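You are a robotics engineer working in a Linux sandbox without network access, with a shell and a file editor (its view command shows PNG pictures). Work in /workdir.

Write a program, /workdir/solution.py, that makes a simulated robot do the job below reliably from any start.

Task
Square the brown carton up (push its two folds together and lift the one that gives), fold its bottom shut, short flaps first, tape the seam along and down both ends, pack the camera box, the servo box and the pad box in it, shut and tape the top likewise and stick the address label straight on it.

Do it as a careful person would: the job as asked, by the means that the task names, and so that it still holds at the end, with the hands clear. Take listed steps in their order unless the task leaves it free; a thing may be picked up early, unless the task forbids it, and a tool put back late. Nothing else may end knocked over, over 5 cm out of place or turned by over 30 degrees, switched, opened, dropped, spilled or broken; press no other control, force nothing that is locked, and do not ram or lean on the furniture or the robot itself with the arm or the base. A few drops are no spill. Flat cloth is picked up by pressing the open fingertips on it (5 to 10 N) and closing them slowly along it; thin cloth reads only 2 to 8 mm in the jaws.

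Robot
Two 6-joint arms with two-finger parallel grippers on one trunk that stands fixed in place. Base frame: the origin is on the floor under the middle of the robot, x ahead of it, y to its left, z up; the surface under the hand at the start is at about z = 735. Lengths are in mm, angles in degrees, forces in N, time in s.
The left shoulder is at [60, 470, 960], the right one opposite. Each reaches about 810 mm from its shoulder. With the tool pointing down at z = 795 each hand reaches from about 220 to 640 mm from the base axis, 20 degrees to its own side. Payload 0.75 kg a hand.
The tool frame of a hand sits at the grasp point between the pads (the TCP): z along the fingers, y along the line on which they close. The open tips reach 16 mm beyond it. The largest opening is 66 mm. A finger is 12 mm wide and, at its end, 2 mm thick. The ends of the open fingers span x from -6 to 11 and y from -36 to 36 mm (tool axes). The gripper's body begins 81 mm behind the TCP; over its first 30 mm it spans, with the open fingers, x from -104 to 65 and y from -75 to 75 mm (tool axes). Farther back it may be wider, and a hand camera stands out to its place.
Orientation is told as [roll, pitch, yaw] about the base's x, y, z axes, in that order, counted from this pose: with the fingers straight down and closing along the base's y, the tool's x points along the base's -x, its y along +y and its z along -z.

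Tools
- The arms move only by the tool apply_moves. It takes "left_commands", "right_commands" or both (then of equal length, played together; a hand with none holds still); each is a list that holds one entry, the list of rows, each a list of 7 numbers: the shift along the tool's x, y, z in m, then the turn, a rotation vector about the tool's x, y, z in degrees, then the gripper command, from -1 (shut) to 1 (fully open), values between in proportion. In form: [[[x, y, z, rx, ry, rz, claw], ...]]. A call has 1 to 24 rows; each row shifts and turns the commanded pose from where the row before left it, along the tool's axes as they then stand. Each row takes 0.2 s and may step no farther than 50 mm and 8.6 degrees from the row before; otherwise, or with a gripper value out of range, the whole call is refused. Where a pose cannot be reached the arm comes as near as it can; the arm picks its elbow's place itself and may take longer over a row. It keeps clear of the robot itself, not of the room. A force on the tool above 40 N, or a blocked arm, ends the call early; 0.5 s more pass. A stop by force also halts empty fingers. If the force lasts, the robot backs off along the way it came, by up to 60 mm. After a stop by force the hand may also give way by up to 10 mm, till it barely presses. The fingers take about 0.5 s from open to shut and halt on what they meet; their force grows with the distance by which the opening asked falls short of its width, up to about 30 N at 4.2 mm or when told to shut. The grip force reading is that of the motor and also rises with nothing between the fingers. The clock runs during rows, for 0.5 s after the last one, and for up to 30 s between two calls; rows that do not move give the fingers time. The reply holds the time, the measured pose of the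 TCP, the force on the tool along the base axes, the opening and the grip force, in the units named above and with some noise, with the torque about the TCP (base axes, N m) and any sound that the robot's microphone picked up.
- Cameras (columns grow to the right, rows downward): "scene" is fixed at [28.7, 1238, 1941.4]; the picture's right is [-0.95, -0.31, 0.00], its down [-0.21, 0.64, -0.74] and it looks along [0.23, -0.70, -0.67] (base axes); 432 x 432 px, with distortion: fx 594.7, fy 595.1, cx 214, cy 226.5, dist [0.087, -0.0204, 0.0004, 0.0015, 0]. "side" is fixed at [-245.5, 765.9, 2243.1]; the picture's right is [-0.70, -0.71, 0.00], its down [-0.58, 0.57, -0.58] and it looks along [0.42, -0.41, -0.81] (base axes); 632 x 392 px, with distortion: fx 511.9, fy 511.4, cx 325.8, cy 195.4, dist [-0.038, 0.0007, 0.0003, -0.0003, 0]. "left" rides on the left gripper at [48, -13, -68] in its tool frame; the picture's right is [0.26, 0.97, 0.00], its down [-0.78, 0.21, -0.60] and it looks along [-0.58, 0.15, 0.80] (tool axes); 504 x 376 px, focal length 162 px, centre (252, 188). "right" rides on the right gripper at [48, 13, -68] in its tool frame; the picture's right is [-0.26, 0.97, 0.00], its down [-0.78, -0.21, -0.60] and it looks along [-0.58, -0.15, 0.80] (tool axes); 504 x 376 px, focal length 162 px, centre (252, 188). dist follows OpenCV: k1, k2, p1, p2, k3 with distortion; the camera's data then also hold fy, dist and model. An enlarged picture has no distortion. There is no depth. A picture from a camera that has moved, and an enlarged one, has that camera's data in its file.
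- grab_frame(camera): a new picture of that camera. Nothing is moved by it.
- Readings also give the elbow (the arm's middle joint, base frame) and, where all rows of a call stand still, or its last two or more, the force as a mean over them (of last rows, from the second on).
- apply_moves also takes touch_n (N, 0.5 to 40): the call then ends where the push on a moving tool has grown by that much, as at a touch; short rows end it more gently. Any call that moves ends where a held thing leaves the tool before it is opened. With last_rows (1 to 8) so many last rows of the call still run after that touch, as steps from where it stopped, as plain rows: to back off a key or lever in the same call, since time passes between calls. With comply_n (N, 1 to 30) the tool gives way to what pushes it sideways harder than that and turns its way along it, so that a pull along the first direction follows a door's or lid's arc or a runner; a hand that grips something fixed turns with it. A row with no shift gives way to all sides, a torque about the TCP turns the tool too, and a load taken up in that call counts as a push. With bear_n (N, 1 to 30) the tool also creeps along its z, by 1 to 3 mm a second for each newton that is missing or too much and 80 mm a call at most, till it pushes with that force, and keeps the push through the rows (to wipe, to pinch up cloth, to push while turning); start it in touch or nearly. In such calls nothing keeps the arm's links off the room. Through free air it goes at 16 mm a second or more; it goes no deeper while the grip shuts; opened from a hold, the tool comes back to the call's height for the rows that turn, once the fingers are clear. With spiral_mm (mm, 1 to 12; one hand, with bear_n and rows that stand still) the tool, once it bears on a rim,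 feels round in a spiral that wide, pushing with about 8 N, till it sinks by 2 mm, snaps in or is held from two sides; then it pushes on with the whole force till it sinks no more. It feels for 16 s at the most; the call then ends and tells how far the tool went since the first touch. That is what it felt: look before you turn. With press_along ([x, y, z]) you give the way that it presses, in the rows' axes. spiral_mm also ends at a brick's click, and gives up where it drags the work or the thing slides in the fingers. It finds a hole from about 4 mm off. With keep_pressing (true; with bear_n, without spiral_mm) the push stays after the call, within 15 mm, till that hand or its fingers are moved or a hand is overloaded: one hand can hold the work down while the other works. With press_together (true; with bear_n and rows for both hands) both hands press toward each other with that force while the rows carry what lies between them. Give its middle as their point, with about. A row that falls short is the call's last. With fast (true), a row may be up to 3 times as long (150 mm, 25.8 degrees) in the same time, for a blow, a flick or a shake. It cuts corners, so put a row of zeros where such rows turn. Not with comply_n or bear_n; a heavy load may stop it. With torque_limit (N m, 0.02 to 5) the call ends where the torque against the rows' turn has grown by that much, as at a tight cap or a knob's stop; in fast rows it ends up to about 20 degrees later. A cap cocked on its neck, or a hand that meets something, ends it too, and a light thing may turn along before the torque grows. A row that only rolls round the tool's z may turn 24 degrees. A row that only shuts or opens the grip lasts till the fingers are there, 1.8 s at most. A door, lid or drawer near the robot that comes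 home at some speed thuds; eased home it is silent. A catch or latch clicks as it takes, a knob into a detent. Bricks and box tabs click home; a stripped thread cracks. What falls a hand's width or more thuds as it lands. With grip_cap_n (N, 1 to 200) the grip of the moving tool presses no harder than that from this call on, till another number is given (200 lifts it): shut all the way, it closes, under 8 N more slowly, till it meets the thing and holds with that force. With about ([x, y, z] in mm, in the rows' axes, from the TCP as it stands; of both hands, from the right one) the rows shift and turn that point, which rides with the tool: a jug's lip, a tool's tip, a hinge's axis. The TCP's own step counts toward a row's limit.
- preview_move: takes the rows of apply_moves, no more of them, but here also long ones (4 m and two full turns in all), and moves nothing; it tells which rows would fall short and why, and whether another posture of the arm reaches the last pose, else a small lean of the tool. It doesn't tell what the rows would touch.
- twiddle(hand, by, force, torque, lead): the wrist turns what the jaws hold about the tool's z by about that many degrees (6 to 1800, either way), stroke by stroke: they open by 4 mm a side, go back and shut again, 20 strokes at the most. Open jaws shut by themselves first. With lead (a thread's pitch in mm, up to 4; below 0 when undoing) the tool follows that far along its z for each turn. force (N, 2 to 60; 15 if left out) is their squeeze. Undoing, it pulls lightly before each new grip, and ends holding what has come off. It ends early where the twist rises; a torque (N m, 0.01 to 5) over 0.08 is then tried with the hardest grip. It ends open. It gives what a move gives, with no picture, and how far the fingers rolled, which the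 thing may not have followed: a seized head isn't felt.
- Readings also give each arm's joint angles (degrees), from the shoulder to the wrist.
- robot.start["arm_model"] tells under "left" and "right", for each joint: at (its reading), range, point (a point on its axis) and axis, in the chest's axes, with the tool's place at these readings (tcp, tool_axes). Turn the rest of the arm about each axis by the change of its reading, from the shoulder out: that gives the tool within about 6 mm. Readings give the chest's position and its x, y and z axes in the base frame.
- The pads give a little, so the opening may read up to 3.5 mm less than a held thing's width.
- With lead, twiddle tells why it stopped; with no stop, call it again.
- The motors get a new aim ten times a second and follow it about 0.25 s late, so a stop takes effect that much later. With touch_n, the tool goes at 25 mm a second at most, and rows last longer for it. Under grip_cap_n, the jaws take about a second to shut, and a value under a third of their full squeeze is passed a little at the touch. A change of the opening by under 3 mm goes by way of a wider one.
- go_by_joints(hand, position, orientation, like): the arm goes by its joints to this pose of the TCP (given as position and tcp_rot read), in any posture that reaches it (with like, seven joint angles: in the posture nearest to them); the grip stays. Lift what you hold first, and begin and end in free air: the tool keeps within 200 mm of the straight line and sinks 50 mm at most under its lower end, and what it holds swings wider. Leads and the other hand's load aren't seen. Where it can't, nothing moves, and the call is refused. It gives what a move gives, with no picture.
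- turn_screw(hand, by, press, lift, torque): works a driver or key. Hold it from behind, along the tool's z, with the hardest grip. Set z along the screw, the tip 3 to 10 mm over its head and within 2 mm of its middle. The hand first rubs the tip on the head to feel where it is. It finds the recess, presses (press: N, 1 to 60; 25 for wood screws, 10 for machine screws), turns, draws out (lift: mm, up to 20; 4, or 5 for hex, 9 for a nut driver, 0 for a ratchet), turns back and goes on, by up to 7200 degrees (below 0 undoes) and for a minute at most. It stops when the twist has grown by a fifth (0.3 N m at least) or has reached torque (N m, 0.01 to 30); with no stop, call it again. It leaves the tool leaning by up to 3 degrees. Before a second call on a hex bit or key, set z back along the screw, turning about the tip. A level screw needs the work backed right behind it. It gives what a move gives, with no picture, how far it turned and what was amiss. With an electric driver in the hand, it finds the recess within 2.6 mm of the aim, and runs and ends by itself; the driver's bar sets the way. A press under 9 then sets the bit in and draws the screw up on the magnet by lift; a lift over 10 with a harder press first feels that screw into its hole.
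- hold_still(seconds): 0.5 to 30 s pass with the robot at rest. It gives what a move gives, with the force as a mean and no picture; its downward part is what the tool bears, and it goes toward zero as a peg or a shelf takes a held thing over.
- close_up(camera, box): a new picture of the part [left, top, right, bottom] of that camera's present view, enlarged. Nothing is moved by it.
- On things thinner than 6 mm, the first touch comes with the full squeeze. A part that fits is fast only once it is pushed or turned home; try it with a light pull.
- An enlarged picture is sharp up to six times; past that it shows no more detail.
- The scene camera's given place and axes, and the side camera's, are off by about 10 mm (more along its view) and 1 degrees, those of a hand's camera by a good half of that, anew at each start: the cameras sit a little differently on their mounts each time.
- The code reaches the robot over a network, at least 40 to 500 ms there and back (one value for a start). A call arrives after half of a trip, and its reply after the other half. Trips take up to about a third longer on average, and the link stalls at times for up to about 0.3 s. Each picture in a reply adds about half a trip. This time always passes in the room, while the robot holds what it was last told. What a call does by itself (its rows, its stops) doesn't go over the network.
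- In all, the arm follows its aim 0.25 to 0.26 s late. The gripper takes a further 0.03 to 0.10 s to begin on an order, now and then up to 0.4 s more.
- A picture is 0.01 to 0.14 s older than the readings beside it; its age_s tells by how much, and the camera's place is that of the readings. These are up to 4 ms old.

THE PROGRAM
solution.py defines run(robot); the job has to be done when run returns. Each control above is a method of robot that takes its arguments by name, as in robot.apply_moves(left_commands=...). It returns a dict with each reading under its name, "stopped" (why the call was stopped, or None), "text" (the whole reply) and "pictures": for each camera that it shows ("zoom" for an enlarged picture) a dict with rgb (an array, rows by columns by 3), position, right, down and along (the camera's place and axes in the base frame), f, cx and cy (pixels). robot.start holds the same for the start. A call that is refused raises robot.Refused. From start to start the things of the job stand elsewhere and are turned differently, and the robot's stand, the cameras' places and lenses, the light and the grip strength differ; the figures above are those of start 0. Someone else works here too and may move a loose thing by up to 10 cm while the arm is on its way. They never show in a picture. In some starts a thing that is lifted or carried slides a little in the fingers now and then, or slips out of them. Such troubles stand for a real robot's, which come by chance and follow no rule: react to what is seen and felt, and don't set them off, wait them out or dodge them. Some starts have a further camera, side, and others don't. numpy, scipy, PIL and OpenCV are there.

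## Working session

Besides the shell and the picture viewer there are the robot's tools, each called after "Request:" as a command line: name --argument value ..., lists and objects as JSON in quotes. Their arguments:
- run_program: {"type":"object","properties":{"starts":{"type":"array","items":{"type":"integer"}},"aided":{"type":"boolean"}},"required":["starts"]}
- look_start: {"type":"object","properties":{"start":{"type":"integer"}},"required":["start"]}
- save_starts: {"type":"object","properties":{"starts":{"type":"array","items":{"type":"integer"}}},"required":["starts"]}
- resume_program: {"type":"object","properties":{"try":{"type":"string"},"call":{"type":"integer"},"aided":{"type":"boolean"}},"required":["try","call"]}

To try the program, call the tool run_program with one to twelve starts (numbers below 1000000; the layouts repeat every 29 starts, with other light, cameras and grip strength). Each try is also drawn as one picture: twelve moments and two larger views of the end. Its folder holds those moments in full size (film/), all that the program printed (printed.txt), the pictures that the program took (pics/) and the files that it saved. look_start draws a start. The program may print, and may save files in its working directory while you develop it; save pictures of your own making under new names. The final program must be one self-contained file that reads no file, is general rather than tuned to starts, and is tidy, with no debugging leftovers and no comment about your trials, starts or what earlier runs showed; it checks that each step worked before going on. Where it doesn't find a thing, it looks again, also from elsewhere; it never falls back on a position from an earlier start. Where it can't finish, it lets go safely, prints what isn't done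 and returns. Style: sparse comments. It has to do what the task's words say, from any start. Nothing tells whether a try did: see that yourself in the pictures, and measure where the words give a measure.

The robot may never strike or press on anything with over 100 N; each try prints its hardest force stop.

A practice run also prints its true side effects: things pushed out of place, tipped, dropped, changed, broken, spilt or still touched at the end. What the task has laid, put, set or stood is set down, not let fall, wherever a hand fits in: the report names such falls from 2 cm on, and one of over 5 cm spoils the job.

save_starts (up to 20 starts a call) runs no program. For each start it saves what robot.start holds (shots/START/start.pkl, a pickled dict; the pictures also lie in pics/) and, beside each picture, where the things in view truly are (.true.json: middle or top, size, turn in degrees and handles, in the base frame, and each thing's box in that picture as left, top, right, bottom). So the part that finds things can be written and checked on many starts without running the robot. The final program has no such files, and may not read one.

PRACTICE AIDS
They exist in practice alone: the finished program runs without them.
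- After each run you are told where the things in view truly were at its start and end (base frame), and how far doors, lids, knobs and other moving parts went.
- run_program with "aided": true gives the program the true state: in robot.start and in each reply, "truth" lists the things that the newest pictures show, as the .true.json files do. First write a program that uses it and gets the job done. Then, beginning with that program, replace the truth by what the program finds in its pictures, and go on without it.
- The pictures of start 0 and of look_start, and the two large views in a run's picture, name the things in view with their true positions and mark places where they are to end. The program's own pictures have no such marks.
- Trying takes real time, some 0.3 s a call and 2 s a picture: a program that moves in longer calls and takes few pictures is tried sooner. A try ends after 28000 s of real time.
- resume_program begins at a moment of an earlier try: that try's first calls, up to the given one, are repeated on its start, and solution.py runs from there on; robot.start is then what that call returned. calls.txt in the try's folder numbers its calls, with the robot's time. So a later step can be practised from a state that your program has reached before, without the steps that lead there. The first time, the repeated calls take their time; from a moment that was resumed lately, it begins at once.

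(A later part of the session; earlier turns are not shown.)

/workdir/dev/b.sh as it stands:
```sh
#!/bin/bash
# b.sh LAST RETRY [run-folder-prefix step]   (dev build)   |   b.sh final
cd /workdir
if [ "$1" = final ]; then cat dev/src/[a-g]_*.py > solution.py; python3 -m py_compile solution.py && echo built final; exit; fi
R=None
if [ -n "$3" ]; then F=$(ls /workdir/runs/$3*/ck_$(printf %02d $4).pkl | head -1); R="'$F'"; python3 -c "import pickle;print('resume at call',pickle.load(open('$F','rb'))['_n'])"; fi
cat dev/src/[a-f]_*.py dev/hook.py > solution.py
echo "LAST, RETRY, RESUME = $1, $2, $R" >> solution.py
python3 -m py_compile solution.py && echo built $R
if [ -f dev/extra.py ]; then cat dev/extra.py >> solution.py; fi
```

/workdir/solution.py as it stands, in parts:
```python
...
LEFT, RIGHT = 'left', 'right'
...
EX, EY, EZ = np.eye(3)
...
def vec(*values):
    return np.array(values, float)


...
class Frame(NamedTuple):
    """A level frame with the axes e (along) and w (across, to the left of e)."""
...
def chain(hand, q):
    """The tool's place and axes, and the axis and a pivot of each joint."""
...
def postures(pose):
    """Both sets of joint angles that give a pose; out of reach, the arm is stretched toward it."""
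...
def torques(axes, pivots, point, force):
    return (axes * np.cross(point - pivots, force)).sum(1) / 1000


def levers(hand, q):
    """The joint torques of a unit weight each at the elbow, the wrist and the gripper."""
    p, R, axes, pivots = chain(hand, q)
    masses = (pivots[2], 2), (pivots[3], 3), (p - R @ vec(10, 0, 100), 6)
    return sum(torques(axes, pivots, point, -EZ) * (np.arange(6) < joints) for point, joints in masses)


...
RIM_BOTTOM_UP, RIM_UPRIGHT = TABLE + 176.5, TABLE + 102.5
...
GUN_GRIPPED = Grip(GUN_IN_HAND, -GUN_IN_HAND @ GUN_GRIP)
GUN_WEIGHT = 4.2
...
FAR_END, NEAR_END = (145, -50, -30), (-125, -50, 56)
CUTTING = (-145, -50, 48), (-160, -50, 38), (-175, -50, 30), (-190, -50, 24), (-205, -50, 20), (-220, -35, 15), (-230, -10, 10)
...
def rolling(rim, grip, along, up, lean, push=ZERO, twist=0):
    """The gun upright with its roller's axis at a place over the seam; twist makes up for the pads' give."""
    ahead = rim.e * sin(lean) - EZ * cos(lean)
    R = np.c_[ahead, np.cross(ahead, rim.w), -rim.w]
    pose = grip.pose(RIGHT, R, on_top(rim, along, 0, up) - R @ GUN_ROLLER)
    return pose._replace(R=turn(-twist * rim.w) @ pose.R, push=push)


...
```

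```bash
cd /workdir; grep -E "plan " runs/103_*/log.txt runs/09[35]*/log.txt | cut -c1-150; W=260 dev/L 103_start9 5 8 a | grep -v "^     fit" | awk '/===== 6/{on=1} on' | head -120
```

```text
runs/103_start1/log.txt:   plan (380 -7 -35.7) (533 -160 -3.7) edge 240.0
runs/103_start12/log.txt:   plan (380 -27 -36.8) (462 -250 8.4) edge 190.0
runs/103_start13/log.txt:   plan (380 -27 -36.8) (493 -285 2.0) edge 290.0
runs/103_start15/log.txt:   plan (380 -27 -36.8) (548 -268 -3.8) edge 280.0
runs/103_start5/log.txt:   plan (380 -27 -36.8) (455 -257 6.7) edge 235.0
runs/103_start9/log.txt:   plan (410 13 -36.9) (499 -190 -0.1) edge 340.0
runs/093_start10/log.txt:   plan (380 -7 -35.7) (475 -201 2.1) edge 235.0
runs/093_start12/log.txt:   plan (380 -27 -36.8) (462 -250 8.4) edge 190.0
runs/093_start5/log.txt:   plan (380 -27 -36.8) (455 -257 6.7) edge 235.0
runs/093_start6/log.txt:   plan (409 -37 -39.9) (543 -212 -8.2) edge 340.0
runs/093_start8/log.txt:   plan (409 -47 -40.5) (536 -233 -8.1) edge 340.0
runs/093_start9/log.txt:   plan (410 13 -36.9) (499 -189 0.0) edge 340.0
===== 6 move it beside the gun, call 357, 449s, cpu 19
  . 358 451s a  l [ 330  320 1040] e[-0.1  0.3  1.3] r0.6 F[ 1 -1  0] o44.1   
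  . 359 453s g  l [ 507  106 1038] e[-0.4 -0.1 -1.5] r0.3 F[-6  2  0] o44.1   
   come_to (431 43 -87.8) [431.1  43.8 -87.7] [0.41, 0.77, 0.41, 0.96]
  . 364 455s a  l [506 106 968] e[-0.9 -1.5  0.2] r0.5 F[2 1 2] o44.1   
  . 365 457s a  l [506 106 968] e[-0.  -1.1 -1.7] r0.1 F[2 2 6] o2.6   
  . 366 462s a  l [408 111 970] e[-0.5  0.9 -1.1] r0.2 F[ 3 -2 -2] o2.6   
  . 367 464s a  l [408 111 970] e[-0.8  1.5 -1.3] r0.5 F[ 3 -3 -1] o40.5   
  . 368 465s a  l [ 408  111 1038] e[ 0.6 -1.   0.6] r0.4 F[ 0  0 -3] o40.5   
  . 369 467s g  l [ 330  320 1040] e[-0.7 -0.   0.4] r0.2 F[4 0 0] o40.5   
  . 370 469s a  l [ 330  320 1040] e[-1.6 -0.2  1.4] r0.5 F[3 0 0] o65.8   
   locate (406 18 -37.0) [-1.7 79.6 -0.4 83.1] TRUE (397 17 -36) z861 lB=85 lW=87 rB=86
===== 7 fold the long bottom flaps, call 374, 469s, cpu 20
  . 375 471s a  l [ 330  320 1040] e[-2.1  0.1  1.4] r0.4 F[4 0 1] o0.0   
  . 376 472s g  l [ 478  127 1063] e[-0.2  0.2 -0.4] r0.2 F[-4  2 -1] o0.0   
  . 377 474s a  r [ 330 -320 1040] e[-0.7 -0.6  1.5] r0.6 F[2 0 0] o0.1   
  . 378 476s g  r [ 340 -239 1019] e[0.5 0.3 0.7] r0.4 F[-4  0 -1] o0.1   
  . 379 478s g  r [ 322  -87 1063] e[0.2 0.6 0.4] r0.2 F[-2 -3 -2] o0.1   
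   come_to (406 18 -37.0) [405.2  16.8 -36.9] [0.65, 0.74, 0.35, 0.66]
  . 384 480s a  l [468 114 982] e[-1.9  0.6 -0.1] r0.2 F[1 0 1] o0.0 r [332 -74 982] e[0.  0.1 1.6] r0.1 F[-2 -4  0] o0.1   
  . 385 483s a  l [416  45 926] e[ 1.8 -0.9  6.3] r0.8 F[1 0 6] o0.0 r [384  -5 925] e[ 3.2 -0.2  6.4] r0.9 F[0 0 7] o0.1   
  . 387 490s a  l [ 453   94 1004] e[-0.3  0.6  1.3] r0.3 F[-1 -1 -3] o0.0 r [ 347  -55 1004] e[-1.1  0.4  1.4] r0.4 F[2 4 1] o0.1   
  . 388 492s g  l [ 330  320 1040] e[-0.4  0.2  0.8] r0.4 F[ 4  0 -1] o0.0   
  . 389 494s a  l [ 330  320 1040] e[-1.3  0.8  0.4] r0.1 F[ 3 -1  0] o66.0   
  . 390 495s g  r [ 361 -234  994] e[-0.6 -0.1  0.5] r0.3 F[4 2 1] o0.1   
  . 391 497s g  r [ 330 -320 1040] e[-0.6  0.3  0.6] r0.4 F[4 1 0] o0.1   
  . 392 499s a  r [ 330 -320 1040] e[-1.1 -0.1  0.7] r0.4 F[3 1 0] o65.9   
   locate (411 22 -38.9) [50.7 89.2 61.  88. ] TRUE (403 22 -38) z861 bB=52 fB=51 lB=88 lW=89 rB=88
===== 8 tape the bottom, call 396, 499s, cpu 21
   locate (411 22 -38.8) [50.6 90.5 61.  88. ] TRUE (403 22 -38) z861 bB=52 fB=51 lB=88 lW=89 rB=88
  . 401 501s a  r [ 330 -320 1040] e[-1.6 -0.2  0.9] r0.5 F[ 2  1 -1] o40.1   
  . 402 503s g  r [ 403 -284  952] e[0.7 0.6 0.8] r0.1 F[-4 -2  0] o40.1   
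  . 403 505s g  r [ 464 -206  848] e[1.  0.3 0.3] r0.1 F[-4 -4  1] o40.1   
   find tape gun (502 -192 -0.4) TRUE [497.0, -188.0, 764.0] 0.0 tilt 0
  . 407 506s a  r [ 466 -208  788] e[-0.6 -2.4 -0.5] r0.5 F[1 1 2] o40.1   
  . 408 507s a  r [ 466 -208  758] e[-1.8 -3.2 -2.5] r0.8 F[-3 -2  1] o40.1   
  . 409 509s a  r [ 466 -208  758] e[-1.8 -2.8 -2.9] r0.6 F[-3 -3  4] o21.9   
  . 410 511s a  r [ 466 -208  938] e[ 1.3 -0.9  4.3] r0.4 F[ 1  0 -7] o21.8   
  . 411 516s a  r [ 563 -221 1166] e[-1.1  0.4 -2.9] r0.3 F[-3 -3 -5] o21.8   
  . 412 518s a  r [ 573 -100 1160] e[-0.2  1.2 -3.4] r0.4 F[-4 -2 -5] o21.8   
   in_hand tape gun sag 8.5 [ 37.7 -16.5  -0.7] force 33.5 [[0.61], [0.74], [0.6], [0.76], [0.2], [0.11], [0.53], [0.65], [0.34], [0.18], [0.19], [0.1]]
   in_hand tape gun sag 8.5 [ 37.7 -16.5  -0.7] force 33.5 [[0.76], [0.76], [0.62], [0.2], [0.17], [0.11], [0.67], [0.6], [0.57], [0.22], [0.21], [0.07]]
  . 415 521s a  r [ 523 -254 1293] e[-1.3 -1.   1.3] r0.3 F[ 4  2 -3] o21.8   
   in_hand tape gun sag 8.5 [ 37.7 -16.5  -0.7] force 32.8 [[0.63], [0.56], [0.61], [0.31], [0.15], [0.08], [0.65], [0.7], [0.69], [0.28], [0.15], [0.1]]
  . 418 524s a  r [ 512 -259 1318] e[-0.3 -3.  -0.8] r0.6 F[ 4  1 -4] o21.8   
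   in_hand tape gun sag 8.5 [ 37.7 -16.5  -0.7] force 33.0 [[0.63], [0.65], [0.65], [0.28], [0.23], [0.08], [0.64], [0.69], [0.7], [0.31], [0.18], [0.11]]
  . 421 528s a  r [ 497 -266 1341] e[-0.8 -3.  -0.4] r0.6 F[ 4  2 -4] o21.8   
   in_hand tape gun sag 8.5 [ 37.7 -16.5  -0.7] force 32.6 [[0.61], [0.6], [0.53], [0.27], [0.19], [0.1], [0.48], [0.45], [0.45], [0.26], [0.18], [0.08]]
  . 424 531s a  r [ 479 -275 1361] e[-1.3 -2.8  0.3] r0.5 F[ 1  2 -4] o21.8   
   in_hand tape gun sag 8.5 [ 37.7 -16.5  -0.7] force 33.2 [[0.79], [0.75], [0.68], [0.19], [0.23], [0.12], [0.55], [0.55], [0.56], [0.32], [0.17], [0.11]]
  . 427 534s a  r [ 459 -284 1378] e[-2.6 -4.1  1.5] r0.7 F[ 2  0 -5] o21.8   
   in_hand tape gun sag 8.5 [ 37.7 -16.5  -0.7] force 32.8 [[0.8], [0.82], [0.63], [0.27], [0.21], [0.12], [0.56], [0.58], [0.6], [0.3], [0.2], [0.14]]
  . 430 538s a  r [ 437 -294 1392] e[-3.1 -3.6  2. ] r0.6 F[ 3  1 -4] o21.8   
   in_hand tape gun sag 8.5 [ 37.7 -16.5  -0.7] force 32.8 [[0.73], [0.69], [0.7], [0.31], [0.23], [0.14], [0.65], [0.65], [0.7], [0.25], [0.18], [0.11]]
  . 433 541s a  r [ 414 -305 1402] e[-3.8 -3.6  2.2] r0.6 F[ 1  1 -4] o21.8   
   in_hand tape gun sag 8.5 [ 37.7 -16.5  -0.7] force 32.8 [[0.7], [0.73], [0.8], [0.25], [0.2], [0.11], [0.69], [0.75], [0.72], [0.31], [0.17], [0.14]]
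  . 436 545s a  r [ 389 -316 1409] e[-3.7 -3.4  2.2] r0.9 F[ 1  0 -3] o21.8   
  . 438 551s a  r [ 573 -100 1160] e[ 1.1 -0.3 -2.7] r0.5 F[-4 -3 -5] o21.8   
   in_hand tape gun sag 6.6 [ 37.8 -16.5  -2. ] force 33.2 [[0.77], [0.76], [0.65], [0.24], [0.13], [0.09], [0.65], [0.65], [0.53], [0.26], [0.12], [0.1]]
  . 440 553s g  l [ 373   54 1021] e[-0.1  0.3 -0.6] r0.1 F[-2  5 -1] o66.0   
  . 441 555s a  l [373  54 941] e[ 0.3 -3.5  7.9] r1.2 F[0 0 7] o65.9   
  . 442 556s a  l [373  54 930] e[ 0.9 -2.8  1.6] r0.6 F[-1  1 28] o65.2   
  . 443 558s a  r [ 620 -138 1002] e[-0.2  1.  -2.7] r0.5 F[-4 -2 -3] o21.8   
   in_hand tape gun sag 6.6 [ 37.8 -16.5  -2. ] force 33.1 [[0.82], [0.81], [0.81], [0.35], [0.23], [0.15], [0.78], [0.78], [0.78], [0.32], [0.37], [0.27]]
  . 445 560s a  r [ 612 -131 1002] e[-0.6  0.9  2.2] r0.2 F[ 6  2 -6] o21.8   
  . 446 561s a  r [ 604 -125 1002] e[ 1.2 -2.1  1.5] r0.7 F[ 7  1 -6] o21.8   
  . 447 562s a  r [ 604 -125 1002] e[-0.1 -1.7  0.2] r0.4 F[ 0 -6 -3] o23.0 HEARD rip  
  . 448 565s a  r [ 604 -125 1045] e[ 0.9 -0.5 -0.3] r0.5 F[ 3 -3 -8] o23.0 HEARD rip, rip  
  . 449 566s a  r [ 606 -126 1045] e[-0.   0.1  2.4] r0.3 F[ 1  1 -7] o21.9   
  . 450 570s a  r [ 522  -59 1111] e[-2.   0.3  0.5] r0.2 F[ 5  3 -5] o21.8   
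   in_hand tape gun sag 9.1 [ 39.8 -16.5  -0.6] force 32.9 [[0.76], [0.75], [0.58], [0.28], [0.15], [0.13], [0.82], [0.84], [0.66], [0.31], [0.27], [0.16]]
  . 452 572s a  r [ 522  -59 1106] e[-2.4  0.8  3.1] r0.7 F[ 0  0 -5] o21.8   
  . 453 576s a  r [ 471  -18 1107] e[ 0.6 -2.5  2.5] r0.6 F[3 2 2] o21.8 HEARD rip, rip, rip  
  . 454 578s a  l [361  64 971] e[1.4 0.6 0.5] r0.2 F[ 0  0 -2] o66.0   
  . 455 581s a  l [477 128 991] e[-0.6  0.1 -0.6] r0.0 F[-5  3 -1] o0.2   
  . 456 583s a  r [ 429   17 1107] e[-0.5 -2.6  3.1] r0.5 F[-1 -2  1] o21.8 HEARD rip  
  . 457 586s a  r [ 382   54 1107] e[ 2.2 -1.   2.7] r1.4 F[-1 -4  7] o21.8 HEARD rip, rip  
  . 458 588s a  r [ 339   89 1105] e[3.2 0.4 2. ] r1.7 F[ 1 -4  7] o21.8 HEARD rip  
  . 459 591s a  l [464  49 929] e[ 0.5 -2.1  2.1] r0.7 F[ 3  0 27] o0.2   
  . 460 593s a  r [ 297  123 1101] e[ 3.3 -0.3  0.7] r1.6 F[ 0 -5  6] o21.8 HEARD rip  
  . 461 598s a  r [ 211  192 1026] e[-1.1  0.9 -2. ] r0.3 F[ 0 -2 -4] o21.8   
   in_hand tape gun sag 9.1 [ 39.8 -16.5  -0.6] force 33.3 [[0.73], [0.73], [0.78], [0.22], [0.12], [0.08], [0.78], [0.77], [0.78], [0.34], [0.39], [0.11]]
  . 463 599s a  r [ 215  189 1026] e[-0.  -1.2  0.3] r0.3 F[ 0  7 -6] o21.8   
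  . 464 600s a  r [ 215  189 1026] e[-1.3  1.6 -6.3] r0.4 F[-3 -3 -4] o22.7 HEARD rip  
  . 465 603s a  r [215 189 992] e[-1.1  0.6 -4. ] r0.8 F[-4  4 -2] o22.8 HEARD rip  
  . 466 604s a  r [210 193 992] e[-0.8  1.3 -6.5] r0.7 F[ 0 -6 -3] o22.8   
  . 467 605s a  r [ 214  189 1009] e[  1.6   2.7 -27.8] r2.6 F[  0  12 -10] o22.8   
  . 468 606s a  r [ 224  182 1026] e[ -1.4   5.1 -64.9] r6.2 F[-1 -5 -4] o22.8  STOP stopped in row 2 (right hand): the arm was blocked; the commanded pose is now the measured one 
   TROUBLE stopped in row 2 (right hand): the arm was blocked; the commanded pose is now the measured one ['tape:1849', 'tape_near_end:1821', 'roll:1771']
  . 469 607s a  r [222 187 961] e[ 0.7 -0.7 22.1] r1.6 F[ 0  6 -6] o22.8   
  . 470 609s a  l [466  60 997] e[-0.2  0.6 14.9] r1.6 F[-1 -1 -3] o0.2   
  . 471 611s g  l [ 330  320 1040] e[-0.2 -0.   1.4] r0.1 F[4 0 0] o0.2   
  . 472 612s a  l [ 330  320 1040] e[-1.3  0.1  1.5] r0.5 F[4 0 0] o65.9   
  . 473 618s a  r [ 473  -20 1161] e[-2.8 -2.7 19.8] r1.7 F[-3 -4 -4] o22.1 HEARD snap  
  . 474 620s a  r [ 573 -100 1160] e[-2.5 -1.5 18. ] r1.6 F[-4 -2 -4] o22.0   
  . 475 622s a  r [ 516 -230  990] e[ 38.   -3.2 191.5] r97.7 F[ 4  2 -4] o22.0   REACH right hand out of reach, approached as far as the arm can: row 8 (row 8: the arm can't take that pose from this posture; short by 8.0 mm and 3.0 degrees)
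   in_hand tape gun sag 9.1 [ 39.8 -16.5  -0.6] force 33.5 [[0.85], [0.88], [0.85], [0.37], [0.16], [0.1], [0.8], [0.77], [0.82], [0.33], [0.18], [0.13]]
  . 477 624s a  r [ 466 -206  797] e[179.9 151.9 407. ] r97.7 F[-7 -4 -6] o22.0   
   locate (410 22 -38.4) [87.1 90.  86.  90. ] TRUE (403 22 -38) z861 bB=90 fB=90 lB=90 lW=89 rB=90
   locate (410 22 -38.5) [87.  90.  86.6 90. ] TRUE (403 22 -38) z861 bB=90 fB=90 lB=90 lW=89 rB=90
   TROUBLE in is_taped the right hand is not free
   TROUBLE the right hand is not free ['tape:1839', 'g:2081', 'is_taped:1833']
  . 486 627s a  r [ 466 -206  797] e[180.6 152.3 407.4] r97.6 F[-7 -2 -6] o22.0   
  . 487 628s a  l [ 329  339 1101] e[-0.7  0.1  0.7] r0.4 F[ 1  0 -3] o65.9   
  . 488 629s g  l [ 330  320 1040] e[0.3 0.3 1.8] r0.3 F[0 1 2] o65.9   
   in_hand tape gun sag 9.1 [ 39.8 -16.5  -0.6] force 33.0 [[0.88], [0.86], [0.86], [0.35], [0.22], [0.21], [0.9], [0.89], [0.89], [0.41], [0.34], [0.11]]
  . 490 631s a  r [ 466 -206  797] e[179.2 151.1 412.3] r98.1 F[-6 -3 -6] o22.0   
   in_hand tape gun sag 10.2 [ 40.8 -16.5   1.8] force 32.8 [[0.88], [0.89], [0.88], [0.77], [0.18], [0.14], [0.86], [0.84], [0.84], [0.46], [0.38], [0.21]]
  . 492 632s a  r [ 466 -206  802] e[177.6 147.1 401.3] r97.8 F[-6 -2 -4] o22.0   
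   locate (410 22 -38.5) [87.  90.  87.2 90. ] TRUE (403 22 -38) z861 bB=90 fB=90 lB=90 lW=89 rB=90
   locate (410 22 -38.5) [87.3 90.  87.8 90. ] TRUE (403 22 -38) z861 bB=90 fB=90 lB=90 lW=89 rB=90
   TROUBLE in is_taped the right hand is not free
   TROUBLE the right hand is not free ['tape:1839', 'g:2081', 'is_taped:1833']
  . 501 634s a  r [ 466 -206  802] e[177.  148.1 402.9] r97.8 F[-6 -2 -7] o22.0   
  . 502 636s a  l [ 329  339 1101] e[0.3 0.1 0.1] r0.2 F[ 1  0 -4] o65.9   
  . 503 637s g  l [ 330  320 1040] e[ 0.6 -0.   1.3] r0.5 F[-1  1  1] o65.9   
   in_hand tape gun sag 9.9 [ 40.7 -16.5   0.3] force 32.8 [[0.88], [0.87], [0.85], [0.43], [0.18], [0.15], [0.84], [0.85], [0.84], [0.44], [0.23], [0.2]]
  . 505 638s a  r [ 466 -206  800] e[174.  146.2 409.1] r98.0 F[-7 -3 -5] o22.0   
   in_hand tape gun sag 10.2 [ 40.6 -16.5   2.2] force 33.4 [[0.85], [0.85], [0.85], [0.75], [0.18], [0.16], [0.84], [0.85], [0.84], [0.43], [0.24], [0.19]]
  . 507 640s a  r [ 466 -206  802] e[173.8 146.1 406. ] r98.0 F[-6 -2 -4] o22.0   
```

```bash
cd /workdir; dev/b.sh final >/dev/null; cp solution.py /tmp/sol.py; cd /tmp; cat > /tmp/ld.py <<'E'
from sol import *
np.set_printoptions(precision=2,suppress=True,linewidth=200)
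def load(pose):
    q = postures(pose)[0]
    p, R, axes, pivots = chain(RIGHT, q)
    return 6.3 * levers(RIGHT, q)[1] + torques(axes, pivots, p + 60 * R[:, 0], -GUN_WEIGHT * EZ)[1]
for c in [(411,22,-38.8),(375,-2,-35.8),(406,-28,-40),(385,33,-39.1),(411,22,-34),(411,22,-30),(411,22,-44),(411,0,-38)]:
  for z in RIM_BOTTOM_UP,RIM_UPRIGHT:
    rim=Frame(*c,z)
    print(c,z,vec(*[load(rolling(rim,GUN_GRIPPED,*at)) for at in [(160,40,-5),FAR_END,(125,-7,-30),(0,10,10),(-105,10,25),(-130,14,50),(-130,-16,56),NEAR_END,*CUTTING]]))
E
python3 ld.py; cd /workdir; for r in 103_start1 103_start13 103_start5 093_start6 093_start8 093_start9; do echo $r;  grep -B4 "HEARD.*snap" runs/$r/log.txt | grep "^  \." | cut -c1-110; done
```

```text
(411, 22, -38.8) 911.5 [ 9.82 10.5  10.23  9.24  9.94 10.82 11.04 11.06 11.05 10.91 10.82 10.79 10.82 10.79 10.69]
(411, 22, -38.8) 837.5 [ 9.98 10.69 10.42  9.45 10.12 10.97 11.2  11.22 11.2  11.07 10.98 10.95 10.98 10.94 10.84]
(375, -2, -35.8) 911.5 [ 9.14  9.92  9.61  8.36  9.01  9.91 10.16 10.19 10.17 10.02  9.93  9.89  9.92  9.88  9.77]
(375, -2, -35.8) 837.5 [ 9.32 10.13  9.83  8.61  9.22 10.1  10.35 10.39 10.37 10.23 10.13 10.1  10.12 10.08  9.96]
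(406, -28, -40) 911.5 [ 9.07  9.86  9.54  8.3   8.95  9.87 10.12 10.15 10.13  9.98  9.88  9.85  9.88  9.84  9.72]
(406, -28, -40) 837.5 [ 9.26 10.08  9.77  8.55  9.17 10.06 10.31 10.35 10.33 10.19 10.09 10.06 10.08 10.04  9.92]
(385, 33, -39.1) 911.5 [ 9.44 10.1   9.84  9.13 10.03 11.01 11.23 11.24 11.23 11.09 10.99 10.96 10.99 10.96 10.86]
(385, 33, -39.1) 837.5 [ 9.62 10.32 10.05  9.35 10.2  11.15 11.37 11.39 11.38 11.24 11.15 11.11 11.14 11.11 11.  ]
(411, 22, -34) 911.5 [10.26 10.98 10.69  9.25  9.62 10.35 10.56 10.6  10.58 10.45 10.37 10.34 10.36 10.33 10.23]
(411, 22, -34) 837.5 [10.4  11.14 10.86  9.46  9.82 10.53 10.74 10.79 10.76 10.64 10.56 10.53 10.55 10.51 10.4 ]
(411, 22, -30) 911.5 [10.62 11.38 11.08  9.27  9.37  9.96 10.16 10.22 10.19 10.07 10.    9.97  9.98  9.94  9.85]
(411, 22, -30) 837.5 [10.75 11.52 11.22  9.47  9.57 10.15 10.37 10.43 10.4  10.28 10.21 10.18 10.19 10.15 10.04]
(411, 22, -44) 911.5 [ 9.36  9.98  9.73  9.26 10.3  11.34 11.56 11.56 11.55 11.41 11.31 11.28 11.31 11.29 11.19]
(411, 22, -44) 837.5 [ 9.54 10.2   9.95  9.47 10.45 11.46 11.68 11.68 11.68 11.54 11.45 11.41 11.45 11.42 11.31]
(411, 0, -38) 911.5 [ 9.64 10.38 10.09  8.85  9.43 10.28 10.51 10.54 10.52 10.38 10.29 10.26 10.29 10.25 10.15]
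(411, 0, -38) 837.5 [ 9.81 10.57 10.28  9.08  9.63 10.46 10.69 10.72 10.7  10.57 10.48 10.45 10.47 10.43 10.32]
103_start1
  . 351 568s a  r [ 185  168 1009] e[1.1 0.7 5.1] r0.3 F[ 0  6 -6] o23.3   
  . 352 570s a  r [ 195  160 1026] e[-0.6  0.9  2.3] r0.4 F[ 0  7 -6] o23.3   
  . 353 571s a  r [ 201  155 1037] e[1.  0.5 2.3] r0.5 F[ 0  6 -6] o23.3   
  . 354 572s a  r [ 204  153 1042] e[ 1.1 -0.3  2.1] r0.6 F[-1  7 -5] o22.7   
  . 355 573s a  r [ 202  154 1045] e[2.  0.3 3.2] r0.3 F[-1 -1 -7] o22.6 HEARD snap  
  . 623 1018s a  r [169 161 917] e[-2.1 -0.6 -5.2] r0.3 F[ 0 -6 -3] o23.4   
  . 624 1019s a  r [174 157 934] e[ 0.3 -0.4  1.6] r0.2 F[ 0  6 -7] o23.4   
  . 625 1020s a  r [183 151 951] e[-0.4 -0.7  1.3] r0.3 F[-1  6 -7] o23.4   
  . 626 1022s a  r [190 146 962] e[-0.4  0.1  0.2] r0.3 F[ 0  6 -7] o23.4   
  . 627 1023s a  r [193 144 967] e[-0.7 -0.8  0.6] r0.3 F[ 0  6 -6] o23.3 HEARD snap  
103_start13
  . 357 622s a  r [191 159 997] e[-2.5  0.7 -0.9] r0.7 F[-4  5 -2] o28.3 HEARD rip, rip  
  . 358 625s a  r [186 163 997] e[-1.   1.   3.1] r0.5 F[-1  1 -7] o28.2   
  . 359 626s a  r [ 191  159 1015] e[ 0.  -0.5  2.6] r0.2 F[-1  6 -6] o27.5   
  . 360 628s a  r [ 201  151 1033] e[-0.1 -0.4  1.4] r0.4 F[ 0  6 -4] o26.4   
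  . 361 629s a  r [ 208  144 1044] e[ 0.2 -0.9  1.4] r0.1 F[ 0  7 -6] o25.6 HEARD snap  
  . 626 1079s a  r [ 587 -157  930] e[-1.5  0.7  2. ] r0.4 F[ 4  1 -7] o22.0   
  . 627 1081s a  r [ 579 -151  930] e[-0.1  0.3  1.3] r0.1 F[ 5  1 -7] o22.0   
  . 628 1084s a  r [ 579 -151  930] e[ 1.7 -0.8 -0.1] r0.7 F[ 0 -4 -2] o27.1 HEARD rip, snap, rip  
  . 629 1087s a  r [ 579 -151  973] e[ 1.1 -0.4  0.9] r0.4 F[ 4 -2 -7] o27.1 HEARD snap, rip, rip  
  . 644 1128s a  r [177 158 956] e[-0.7  0.7  3.4] r0.3 F[-2  6 -7] o21.7   
  . 645 1132s a  r [177 158 956] e[-2.1  0.9  0.4] r1.5 F[-4 -1 -2] o28.4 HEARD rip  
  . 646 1135s a  r [177 158 922] e[-3.2  2.7  0.1] r0.6 F[-3 -2 -3] o28.4 HEARD rip, snap, rip  
  . 647 1137s a  r [171 162 922] e[-0.4  1.7  4.8] r0.6 F[-1  7 -7] o28.4   
  . 648 1139s a  r [177 158 940] e[0.5 0.5 2.2] r0.3 F[-1  5 -6] o26.9   
  . 649 1140s a  r [187 150 958] e[0.5 0.3 1.2] r0.3 F[-1  5 -7] o26.4   
  . 650 1141s a  r [194 145 969] e[0.9 1.2 0.9] r0.1 F[ 0  5 -6] o25.3 HEARD snap  
  . 720 1263s a  r [ 586 -157  930] e[-0.   0.7  2.5] r0.3 F[ 5  2 -8] o22.1   
  . 721 1264s a  r [ 578 -151  930] e[ 0.3 -0.5  2.4] r0.5 F[ 5  2 -8] o22.1   
  . 722 1267s a  r [ 578 -151  930] e[ 1. -1. -1.] r0.7 F[ 0 -5 -2] o26.9 HEARD rip, snap, rip  
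  . 723 1271s a  r [ 578 -151  973] e[ 1.7 -1.   2.8] r0.4 F[ 4 -2 -8] o27.0 HEARD snap, rip, rip  
  . 738 1313s a  r [176 159 956] e[ 0.4 -0.2  3.1] r0.2 F[-1  6 -7] o22.0   
  . 739 1316s a  r [176 159 956] e[-1.6  1.3 -1.3] r1.4 F[-3 -1 -2] o27.9 HEARD rip  
  . 740 1319s a  r [176 159 922] e[-2.8  1.  -0. ] r0.5 F[-4 -1 -1] o27.8 HEARD rip, snap, rip  
  . 741 1322s a  r [170 163 922] e[-0.6  1.2  2.7] r0.3 F[-1  0 -6] o28.2   
  . 742 1323s a  r [176 159 940] e[ 0.8 -0.1  0.9] r0.3 F[-1  6 -7] o27.2   
  . 743 1324s a  r [186 151 959] e[-0.  -0.3  1. ] r0.3 F[-1  5 -6] o26.8   
  . 744 1326s a  r [193 145 970] e[-0.1 -0.8  2. ] r0.2 F[ 0  6 -7] o25.7 HEARD snap  
  . 815 1448s a  r [ 588 -160  932] e[0.6 0.3 1.7] r0.2 F[ 5  2 -7] o22.0   
  . 816 1450s a  r [ 580 -154  932] e[0.7 0.2 1.6] r0.1 F[ 5  2 -7] o22.0   
  . 817 1453s a  r [ 580 -154  932] e[ 1.1  1.1 -0.4] r0.5 F[ 1 -4 -2] o27.1 HEARD rip, snap, rip  
  . 818 1456s a  r [ 580 -154  975] e[0.2 1.6 2.3] r0.6 F[ 5 -1 -8] o27.2 HEARD snap, rip  
  . 827 1481s a  r [ 399  -13 1056] e[-0.1  1.1  1.4] r0.5 F[ 1  1 -8] o21.8   
  . 828 1483s a  l [445 111 982] e[0.8 0.4 0.1] r0.2 F[ 0 -1 -3] o0.0   
  . 829 1485s g  l [ 330  320 1040] e[-0.5 -0.3  0.2] r0.3 F[4 0 0] o0.0   
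  . 830 1487s a  l [ 330  320 1040] e[-2.1  0.4  0.7] r0.5 F[3 0 0] o66.2   
  . 831 1490s a  r [ 546 -129 1086] e[ 0.1 -0.5 -0.5] r0.6 F[-6 -3 -4] o21.8 HEARD snap  
103_start5
  . 368 511s a  r [178 160 996] e[-0.8  1.6 -3.5] r0.6 F[ 1 -2 -6] o27.2   
  . 369 512s a  r [ 184  156 1014] e[ 2.3 -0.7  4.2] r0.2 F[ 0  7 -6] o25.5   
  . 370 513s a  r [ 194  148 1032] e[ 2.1 -0.9  2.5] r0.2 F[ 0  7 -6] o25.6   
  . 371 514s a  r [ 201  142 1043] e[1.6 0.2 3. ] r0.4 F[-1  7 -6] o24.5   
  . 372 516s a  r [ 204  139 1049] e[ 0.7 -0.   2.2] r0.3 F[ 0  6 -6] o24.2 HEARD snap  
  . 680 934s a  r [ 587 -167  929] e[0.9 0.7 2. ] r0.3 F[ 4  2 -7] o21.7   
  . 681 935s a  r [ 579 -161  929] e[ 1.5 -1.6  1.8] r0.1 F[ 6  1 -8] o21.7   
  . 682 937s a  r [ 579 -161  929] e[ 1.3 -2.6 -2.1] r0.4 F[ 1 -4 -1] o26.4 HEARD rip, snap, rip  
  . 683 940s a  r [ 579 -161  972] e[ 0.2 -0.9  1.4] r0.4 F[ 4 -3 -8] o26.5 HEARD snap, rip, rip  
  . 701 984s a  r [177 157 921] e[-0.3 -0.5  2. ] r0.2 F[ 0  0 -7] o26.8   
  . 702 985s a  r [182 153 939] e[ 0.9 -1.   0.5] r0.2 F[ 0  6 -7] o25.8   
  . 703 986s a  r [192 145 958] e[-0.2 -1.8  1.6] r0.2 F[-1  6 -7] o25.1   
  . 704 987s a  r [199 139 968] e[-1.1 -1.   1.5] r0.2 F[ 0  6 -7] o24.4   
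  . 705 988s a  r [203 136 974] e[-0.4 -1.7  1.1] r0.1 F[ 0  6 -8] o23.7 HEARD snap  
093_start6
  . 326 586s a  r [ 226  151 1008] e[ 1.  -0.3  0.4] r0.1 F[ 0  6 -6] o23.0   
  . 327 588s a  r [ 235  142 1025] e[ 1.4 -0.1 -0.8] r0.3 F[ 0  8 -7] o23.0   
  . 328 589s a  r [ 241  137 1035] e[ 1.7  0.5 -0.6] r0.3 F[ 1  7 -7] o23.0   
  . 329 591s a  r [ 243  134 1041] e[ 1.6  0.2 -1.1] r0.0 F[ 0  7 -6] o23.0   
  . 330 592s a  r [ 241  136 1044] e[ 2.2 -0.6 -2.1] r0.2 F[ 0  1 -8] o23.0 HEARD snap  
  . 601 1076s a  r [212 138 951] e[0.4 0.7 1.9] r0.3 F[ 0  7 -7] o21.8   
  . 602 1080s a  r [212 138 917] e[-1.   2.  -0.7] r0.5 F[-5 -3 -1] o23.1 HEARD rip, rip, snap, rip  
  . 604 1083s a  r [212 139 934] e[0.7 1.  0.7] r0.3 F[-1  7 -7] o22.8   
  . 605 1085s a  r [221 131 951] e[0.6 0.7 0.8] r0.1 F[ 1  5 -8] o22.8   
  . 606 1086s a  r [227 126 961] e[0.9 0.7 1.3] r0.2 F[ 1  6 -8] o22.8   
  . 607 1088s a  r [230 124 966] e[0.4 0.7 1.1] r0.2 F[ 0  7 -7] o22.8   
  . 608 1089s a  r [228 125 969] e[ 1.6 -0.2 -1. ] r0.3 F[ 1 -1 -7] o22.8 HEARD snap  
093_start8
  . 361 536s a  r [ 238  136 1026] e[ 1.5 -0.   0.4] r0.3 F[ 0  6 -7] o22.4   
  . 362 538s a  r [ 244  130 1036] e[ 1.5 -0.4  0.3] r0.3 F[ 2  6 -6] o22.4   
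  . 363 539s a  r [ 247  128 1042] e[ 0.9 -0.8  1. ] r0.3 F[ 0  6 -6] o22.4   
  . 364 540s a  r [ 245  130 1044] e[ 1.5 -0.8  0.8] r0.3 F[ 0  0 -7] o22.1   
  . 365 541s a  r [ 246  129 1061] e[ 0.6 -1.6  1.2] r0.3 F[ 0  0 -7] o22.0 HEARD snap  
  . 664 988s a  r [226 145 934] e[ 2.  -0.8  2.1] r0.2 F[ 0  6 -7] o22.8   
  . 665 989s a  r [235 137 951] e[-0.1 -0.7  2.2] r0.3 F[ 0  6 -7] o22.8   
  . 666 990s a  r [241 131 962] e[ 1.3 -1.   1.6] r0.3 F[ 1  6 -7] o22.8   
  . 667 992s a  r [244 129 967] e[0.9 0.3 1.4] r0.3 F[ 1  6 -6] o22.8   
  . 668 992s a  r [242 131 970] e[ 1.  -0.5  0.5] r0.4 F[ 1 -1 -7] o22.7 HEARD snap  
093_start9
  . 391 506s a  r [ 209  178 1007] e[ 0.5 -1.4  2.1] r0.3 F[ 0  6 -6] o23.5   
  . 392 507s a  r [ 218  171 1024] e[-0.5 -1.6  2.2] r0.2 F[ 0  7 -6] o23.4   
  . 393 508s a  r [ 225  166 1034] e[-0.1 -1.6  2. ] r0.2 F[ 0  6 -6] o22.6   
  . 394 509s a  r [ 227  164 1040] e[ 0.1 -1.3  2.2] r0.1 F[ 0  6 -6] o22.6   
  . 395 510s a  r [ 225  166 1042] e[ 1.3 -1.5  2.6] r0.1 F[ 0  1 -7] o22.5 HEARD snap  
```

```bash
cd /workdir; W=230 dev/L 103_start13 17 17 a | grep -v "^     fit" | head -75; ls runs/103_start13 | grep -E "v0(6[2-9]|7[0-6])" | tr '\n' ' '; ls runs/103_start13 | grep -v "^v0\|^ck\|^s0"
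```

```text
## 103_start13/log.txt
===== 17 tape the top, call 584, 1009s, cpu 25
   locate (380 -10 -37.2) [50.9 87.6 52.9 89. ] TRUE (378 -14 -37) z787 bT=52 fT=50 lT=88 lW=89 rT=88
  . 589 1017s a  r [ 330 -320 1040] e[ 2.2 -0.3  0.9] r0.3 F[-2  0 -1] o40.0   
  . 590 1019s g  r [ 392 -323  943] e[0.6 0.  0.9] r0.4 F[-2 -1  0] o40.0   
  . 591 1021s g  r [ 459 -303  848] e[0.7 0.4 0.5] r0.3 F[-3 -2  1] o40.0   
   find tape gun (505 -284 2.5) TRUE [505.0, -284.0, 764.0] 3.0 tilt 0
  . 595 1024s g  r [ 470 -302  848] e[-0.3 -0.6  0. ] r0.2 F[-5 -2 -1] o40.0   
   find tape gun (505 -284 2.6) TRUE [505.0, -284.0, 764.0] 3.0 tilt 0
  . 599 1028s a  r [ 471 -302  788] e[-0.9 -1.6 -0.8] r0.4 F[0 0 1] o40.0   
  . 600 1029s a  r [ 471 -302  758] e[-0.1 -0.8  0.2] r0.2 F[1 0 2] o40.0   
  . 601 1031s a  r [ 471 -302  758] e[-0.4 -1.1 -0.5] r0.2 F[ 2 -1  6] o21.8   
  . 602 1034s a  r [ 471 -302  938] e[-0.1 -0.6  3.5] r0.5 F[ 0  0 -8] o21.8   
  . 603 1040s a  r [ 555 -225 1137] e[-1.6  3.  -2.4] r0.4 F[-3 -3 -4] o21.8   
  . 604 1042s a  r [ 545 -127 1086] e[-1.5  1.8 -3.3] r0.6 F[-5 -2 -3] o21.8   
   in_hand tape gun sag 50.6 [ 41.5 -16.5  27.1] force 19.9 [[0.13], [0.7], [0.15], [0.7], [0.71], [0.87], [0.15], [0.59], [0.18], [0.83], [0.79], [0.63]]
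   in_hand tape gun sag 49.5 [ 41.6 -16.5  27.8] force 19.9 [[0.91], [0.89], [0.91], [0.64], [0.12], [0.19], [0.71], [0.72], [0.71], [0.3], [0.21], [0.17]]
  . 607 1046s a  r [ 523 -254 1293] e[-0.3 -1.3  0. ] r0.4 F[ 4  3 -4] o21.8   
   in_hand tape gun sag 36.9 [ 41.9 -16.5  18.4] force 19.3 [[0.86], [0.21], [0.86], [0.09], [0.11], [0.07], [0.91], [0.34], [0.85], [0.18], [0.15], [0.16]]
  . 610 1051s a  r [ 512 -259 1318] e[-1.  -2.6  0.6] r0.3 F[ 4  2 -3] o21.8   
   in_hand tape gun sag 23.9 [ 42.  -16.5  10.7] force 19.8 [[0.79], [0.22], [0.76], [0.12], [0.12], [0.09], [0.85], [0.38], [0.87], [0.29], [0.18], [0.23]]
  . 613 1056s a  r [ 497 -266 1341] e[-2.  -2.5  0.9] r0.4 F[ 2  1 -4] o21.7   
   in_hand tape gun sag 17.9 [ 41.9 -16.5   4.8] force 20.4 [[0.71], [0.5], [0.65], [0.19], [0.19], [0.09], [0.79], [0.61], [0.79], [0.25], [0.22], [0.22]]
  . 616 1061s a  r [ 479 -275 1361] e[-2.4 -3.1  1.5] r0.5 F[ 1  1 -5] o22.1   
   in_hand tape gun sag 7.5 [ 39.8 -16.5  -2.3] force 20.4 [[0.62], [0.32], [0.62], [0.21], [0.08], [0.07], [0.71], [0.33], [0.71], [0.16], [0.2], [0.12]]
  . 619 1067s a  r [ 545 -127 1086] e[ 0.3  2.7 -1.9] r0.5 F[-4 -4 -4] o22.0   
   in_hand tape gun sag 7.5 [ 39.8 -16.5  -2.3] force 20.8 [[0.82], [0.78], [0.67], [0.18], [0.22], [0.09], [0.79], [0.77], [0.62], [0.21], [0.27], [0.18]]
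  . 621 1070s g  l [341  21 947] e[ 0.5 -0.8  0.3] r0.2 F[-2  4  0] o66.1   
  . 622 1073s a  l [341  21 867] e[-0.8 -2.9  6.4] r1.0 F[-1  1  7] o65.5   
  . 623 1075s a  l [341  21 856] e[-0.5 -2.3  0.5] r0.6 F[ 0  0 25] o64.4   
  . 624 1077s a  r [ 595 -163  930] e[ 0.1 -0.6  0.8] r0.6 F[-5 -1 -2] o22.0   
   in_hand tape gun sag 7.5 [ 39.8 -16.5  -2.3] force 19.9 [[0.85], [0.85], [0.85], [0.38], [0.32], [0.16], [0.82], [0.82], [0.82], [0.36], [0.26], [0.23]]
  . 626 1079s a  r [ 587 -157  930] e[-1.5  0.7  2. ] r0.4 F[ 4  1 -7] o22.0   
  . 627 1081s a  r [ 579 -151  930] e[-0.1  0.3  1.3] r0.1 F[ 5  1 -7] o22.0   
  . 628 1084s a  r [ 579 -151  930] e[ 1.7 -0.8 -0.1] r0.7 F[ 0 -4 -2] o27.1 HEARD rip, snap, rip  
  . 629 1087s a  r [ 579 -151  973] e[ 1.1 -0.4  0.9] r0.4 F[ 4 -2 -7] o27.1 HEARD snap, rip, rip  
  . 630 1090s a  r [ 580 -152  973] e[-2.4  2.   1.2] r0.5 F[ 5  2 -7] o22.4   
  . 631 1094s a  r [ 494  -87 1038] e[ 0.2 -0.8  3.3] r0.4 F[ 4  1 -5] o22.0   
   in_hand tape gun sag 12.6 [ 48.2 -16.5  -0.6] force 20.2 [[0.85], [0.81], [0.69], [0.81], [0.22], [0.16], [0.67], [0.68], [0.46], [0.25], [0.22], [0.18]]
  . 633 1097s a  r [ 496  -84 1040] e[-1.4  0.5  2.3] r0.6 F[ 1  0 -7] o22.0   
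  . 634 1101s a  r [ 443  -44 1041] e[ 0.6 -1.5  2. ] r0.5 F[4 2 0] o22.0 HEARD rip, rip, rip  
  . 635 1104s a  l [329  30 897] e[-0.6  0.1 -1.1] r0.4 F[ 2 -4 -1] o66.1   
  . 636 1108s a  l [443  98 917] e[ 0.3 -0.7 -0.8] r0.1 F[-4  3  0] o0.2   
  . 637 1110s a  r [ 399  -11 1041] e[ 1.2 -2.2  2.2] r0.4 F[2 0 2] o22.0 HEARD rip  
  . 638 1113s a  r [ 352   26 1040] e[2.2 0.5 1.9] r0.8 F[ 0 -3  6] o22.0 HEARD rip, rip  
  . 639 1116s a  r [ 306   60 1038] e[ 2.3 -0.   0.9] r0.9 F[ 1 -3  6] o22.0 HEARD rip  
  . 640 1119s a  l [432  18 855] e[-0.2 -1.   1.2] r0.4 F[-2  5 26] o0.2   
  . 641 1122s a  r [ 263   93 1034] e[ 2.7  1.2 -1. ] r0.8 F[ 0 -4  5] o22.1 HEARD rip  
  . 642 1126s a  r [173 161 956] e[-1.4  1.  -0.3] r0.2 F[ 0 -5 -3] o21.7   
   in_hand tape gun sag 12.6 [ 48.2 -16.5  -0.6] force 19.8 [[0.81], [0.8], [0.68], [0.69], [0.19], [0.12], [0.74], [0.73], [0.73], [0.22], [0.22], [0.16]]
  . 644 1128s a  r [177 158 956] e[-0.7  0.7  3.4] r0.3 F[-2  6 -7] o21.7   
  . 645 1132s a  r [177 158 956] e[-2.1  0.9  0.4] r1.5 F[-4 -1 -2] o28.4 HEARD rip  
  . 646 1135s a  r [177 158 922] e[-3.2  2.7  0.1] r0.6 F[-3 -2 -3] o28.4 HEARD rip, snap, rip  
  . 647 1137s a  r [171 162 922] e[-0.4  1.7  4.8] r0.6 F[-1  7 -7] o28.4   
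  . 648 1139s a  r [177 158 940] e[0.5 0.5 2.2] r0.3 F[-1  5 -6] o26.9   
  . 649 1140s a  r [187 150 958] e[0.5 0.3 1.2] r0.3 F[-1  5 -7] o26.4   
  . 650 1141s a  r [194 145 969] e[0.9 1.2 0.9] r0.1 F[ 0  5 -6] o25.3 HEARD snap  
  . 651 1144s a  l [468  66 917] e[ 0.4 -1.2  2.1] r0.3 F[ 0  0 -2] o0.2   
  . 652 1146s g  l [ 330  320 1040] e[0.  0.2 0.2] r0.3 F[4 0 0] o0.2   
  . 653 1148s a  l [ 330  320 1040] e[-2.2  0.4  0.4] r0.8 F[ 2 -1 -1] o65.8   
  . 654 1154s a  r [ 545 -127 1086] e[ 1.9 -0.5 -2.1] r0.8 F[-4 -2 -4] o21.9   
  . 655 1160s a  r [ 509 -300  985] e[-0.1 -0.3 -1.4] r0.4 F[-4 -1 -5] o22.0   
  . 656 1162s a  r [ 459 -303  938] e[ 0.2  0.7 -0.9] r0.3 F[-5 -2 -6] o22.0   
   in_hand tape gun sag 47.1 [ 54.  -16.5  26.9] force 19.6 [[0.32], [0.5], [0.35], [0.71], [0.74], [0.72], [0.28], [0.82], [0.17], [0.84], [0.7], [0.64]]
  . 658 1164s a  r [ 509 -301  902] e[-1.   0.7 -2.5] r0.8 F[ 1  0 -3] o22.0   
  . 659 1170s a  r [ 448 -303  747] e[0.9 1.3 8.1] r0.7 F[-4 -1 14] o21.8   
  . 660 1171s a  r [ 448 -303  749] e[0.6 1.4 6.1] r0.7 F[7 2 2] o21.8   
  . 661 1173s a  r [ 448 -303  749] e[-2.7  0.8  5.2] r0.3 F[ 3  1 -1] o40.1   
  . 662 1175s a  r [ 448 -303  880] e[-1.3  2.8  2.2] r0.3 F[ 0  1 -2] o40.1   
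  . 663 1177s g  r [ 439 -278  906] e[-0.7 -0.6  0.8] r0.1 F[ 4  2 -1] o40.1   
  . 664 1179s g  r [ 461 -259  967] e[ 0.5 -0.5  2.6] r0.4 F[ 1  1 -4] o40.1   
  . 665 1181s a  r [ 461 -259  967] e[ 1.  -0.5  4. ] r0.5 F[ 0  0 -2] o65.8   
   locate (380 -10 -37.1) [73.8 90.  89.6 90. ] TRUE (378 -13 -37) z787 bB=90 bT=90 fB=90 fT=90 lB=90 lT=90 lW=89 rT=90
   is_taped False [[0], [0], [0], [0], [0]]
   TROUBLE the tape does not run along the seam and down both ends ['tape:1857']
v0620_inhand.jpg v0625_inhand.jpg v0632_inhand.jpg v0643_inhand.jpg v0657_inhand.jpg v0669_carton.jpg v0677_carton.jpg v0681_carton.jpg v0686_carton.jpg v0692_tape_gun.jpg v0699_inhand.jpg v0700_inhand.jpg v0703_inhand.jpg v0706_inhand.jpg v0709_inhand.jpg v0712_inhand.jpg v0714_inhand.jpg v0719_inhand.jpg v0726_inhand.jpg v0737_inhand.jpg v0751_inhand.jpg v0764_carton.jpg calls.txt
film
film.png
log.txt
pics
printed.txt
solution.py
```

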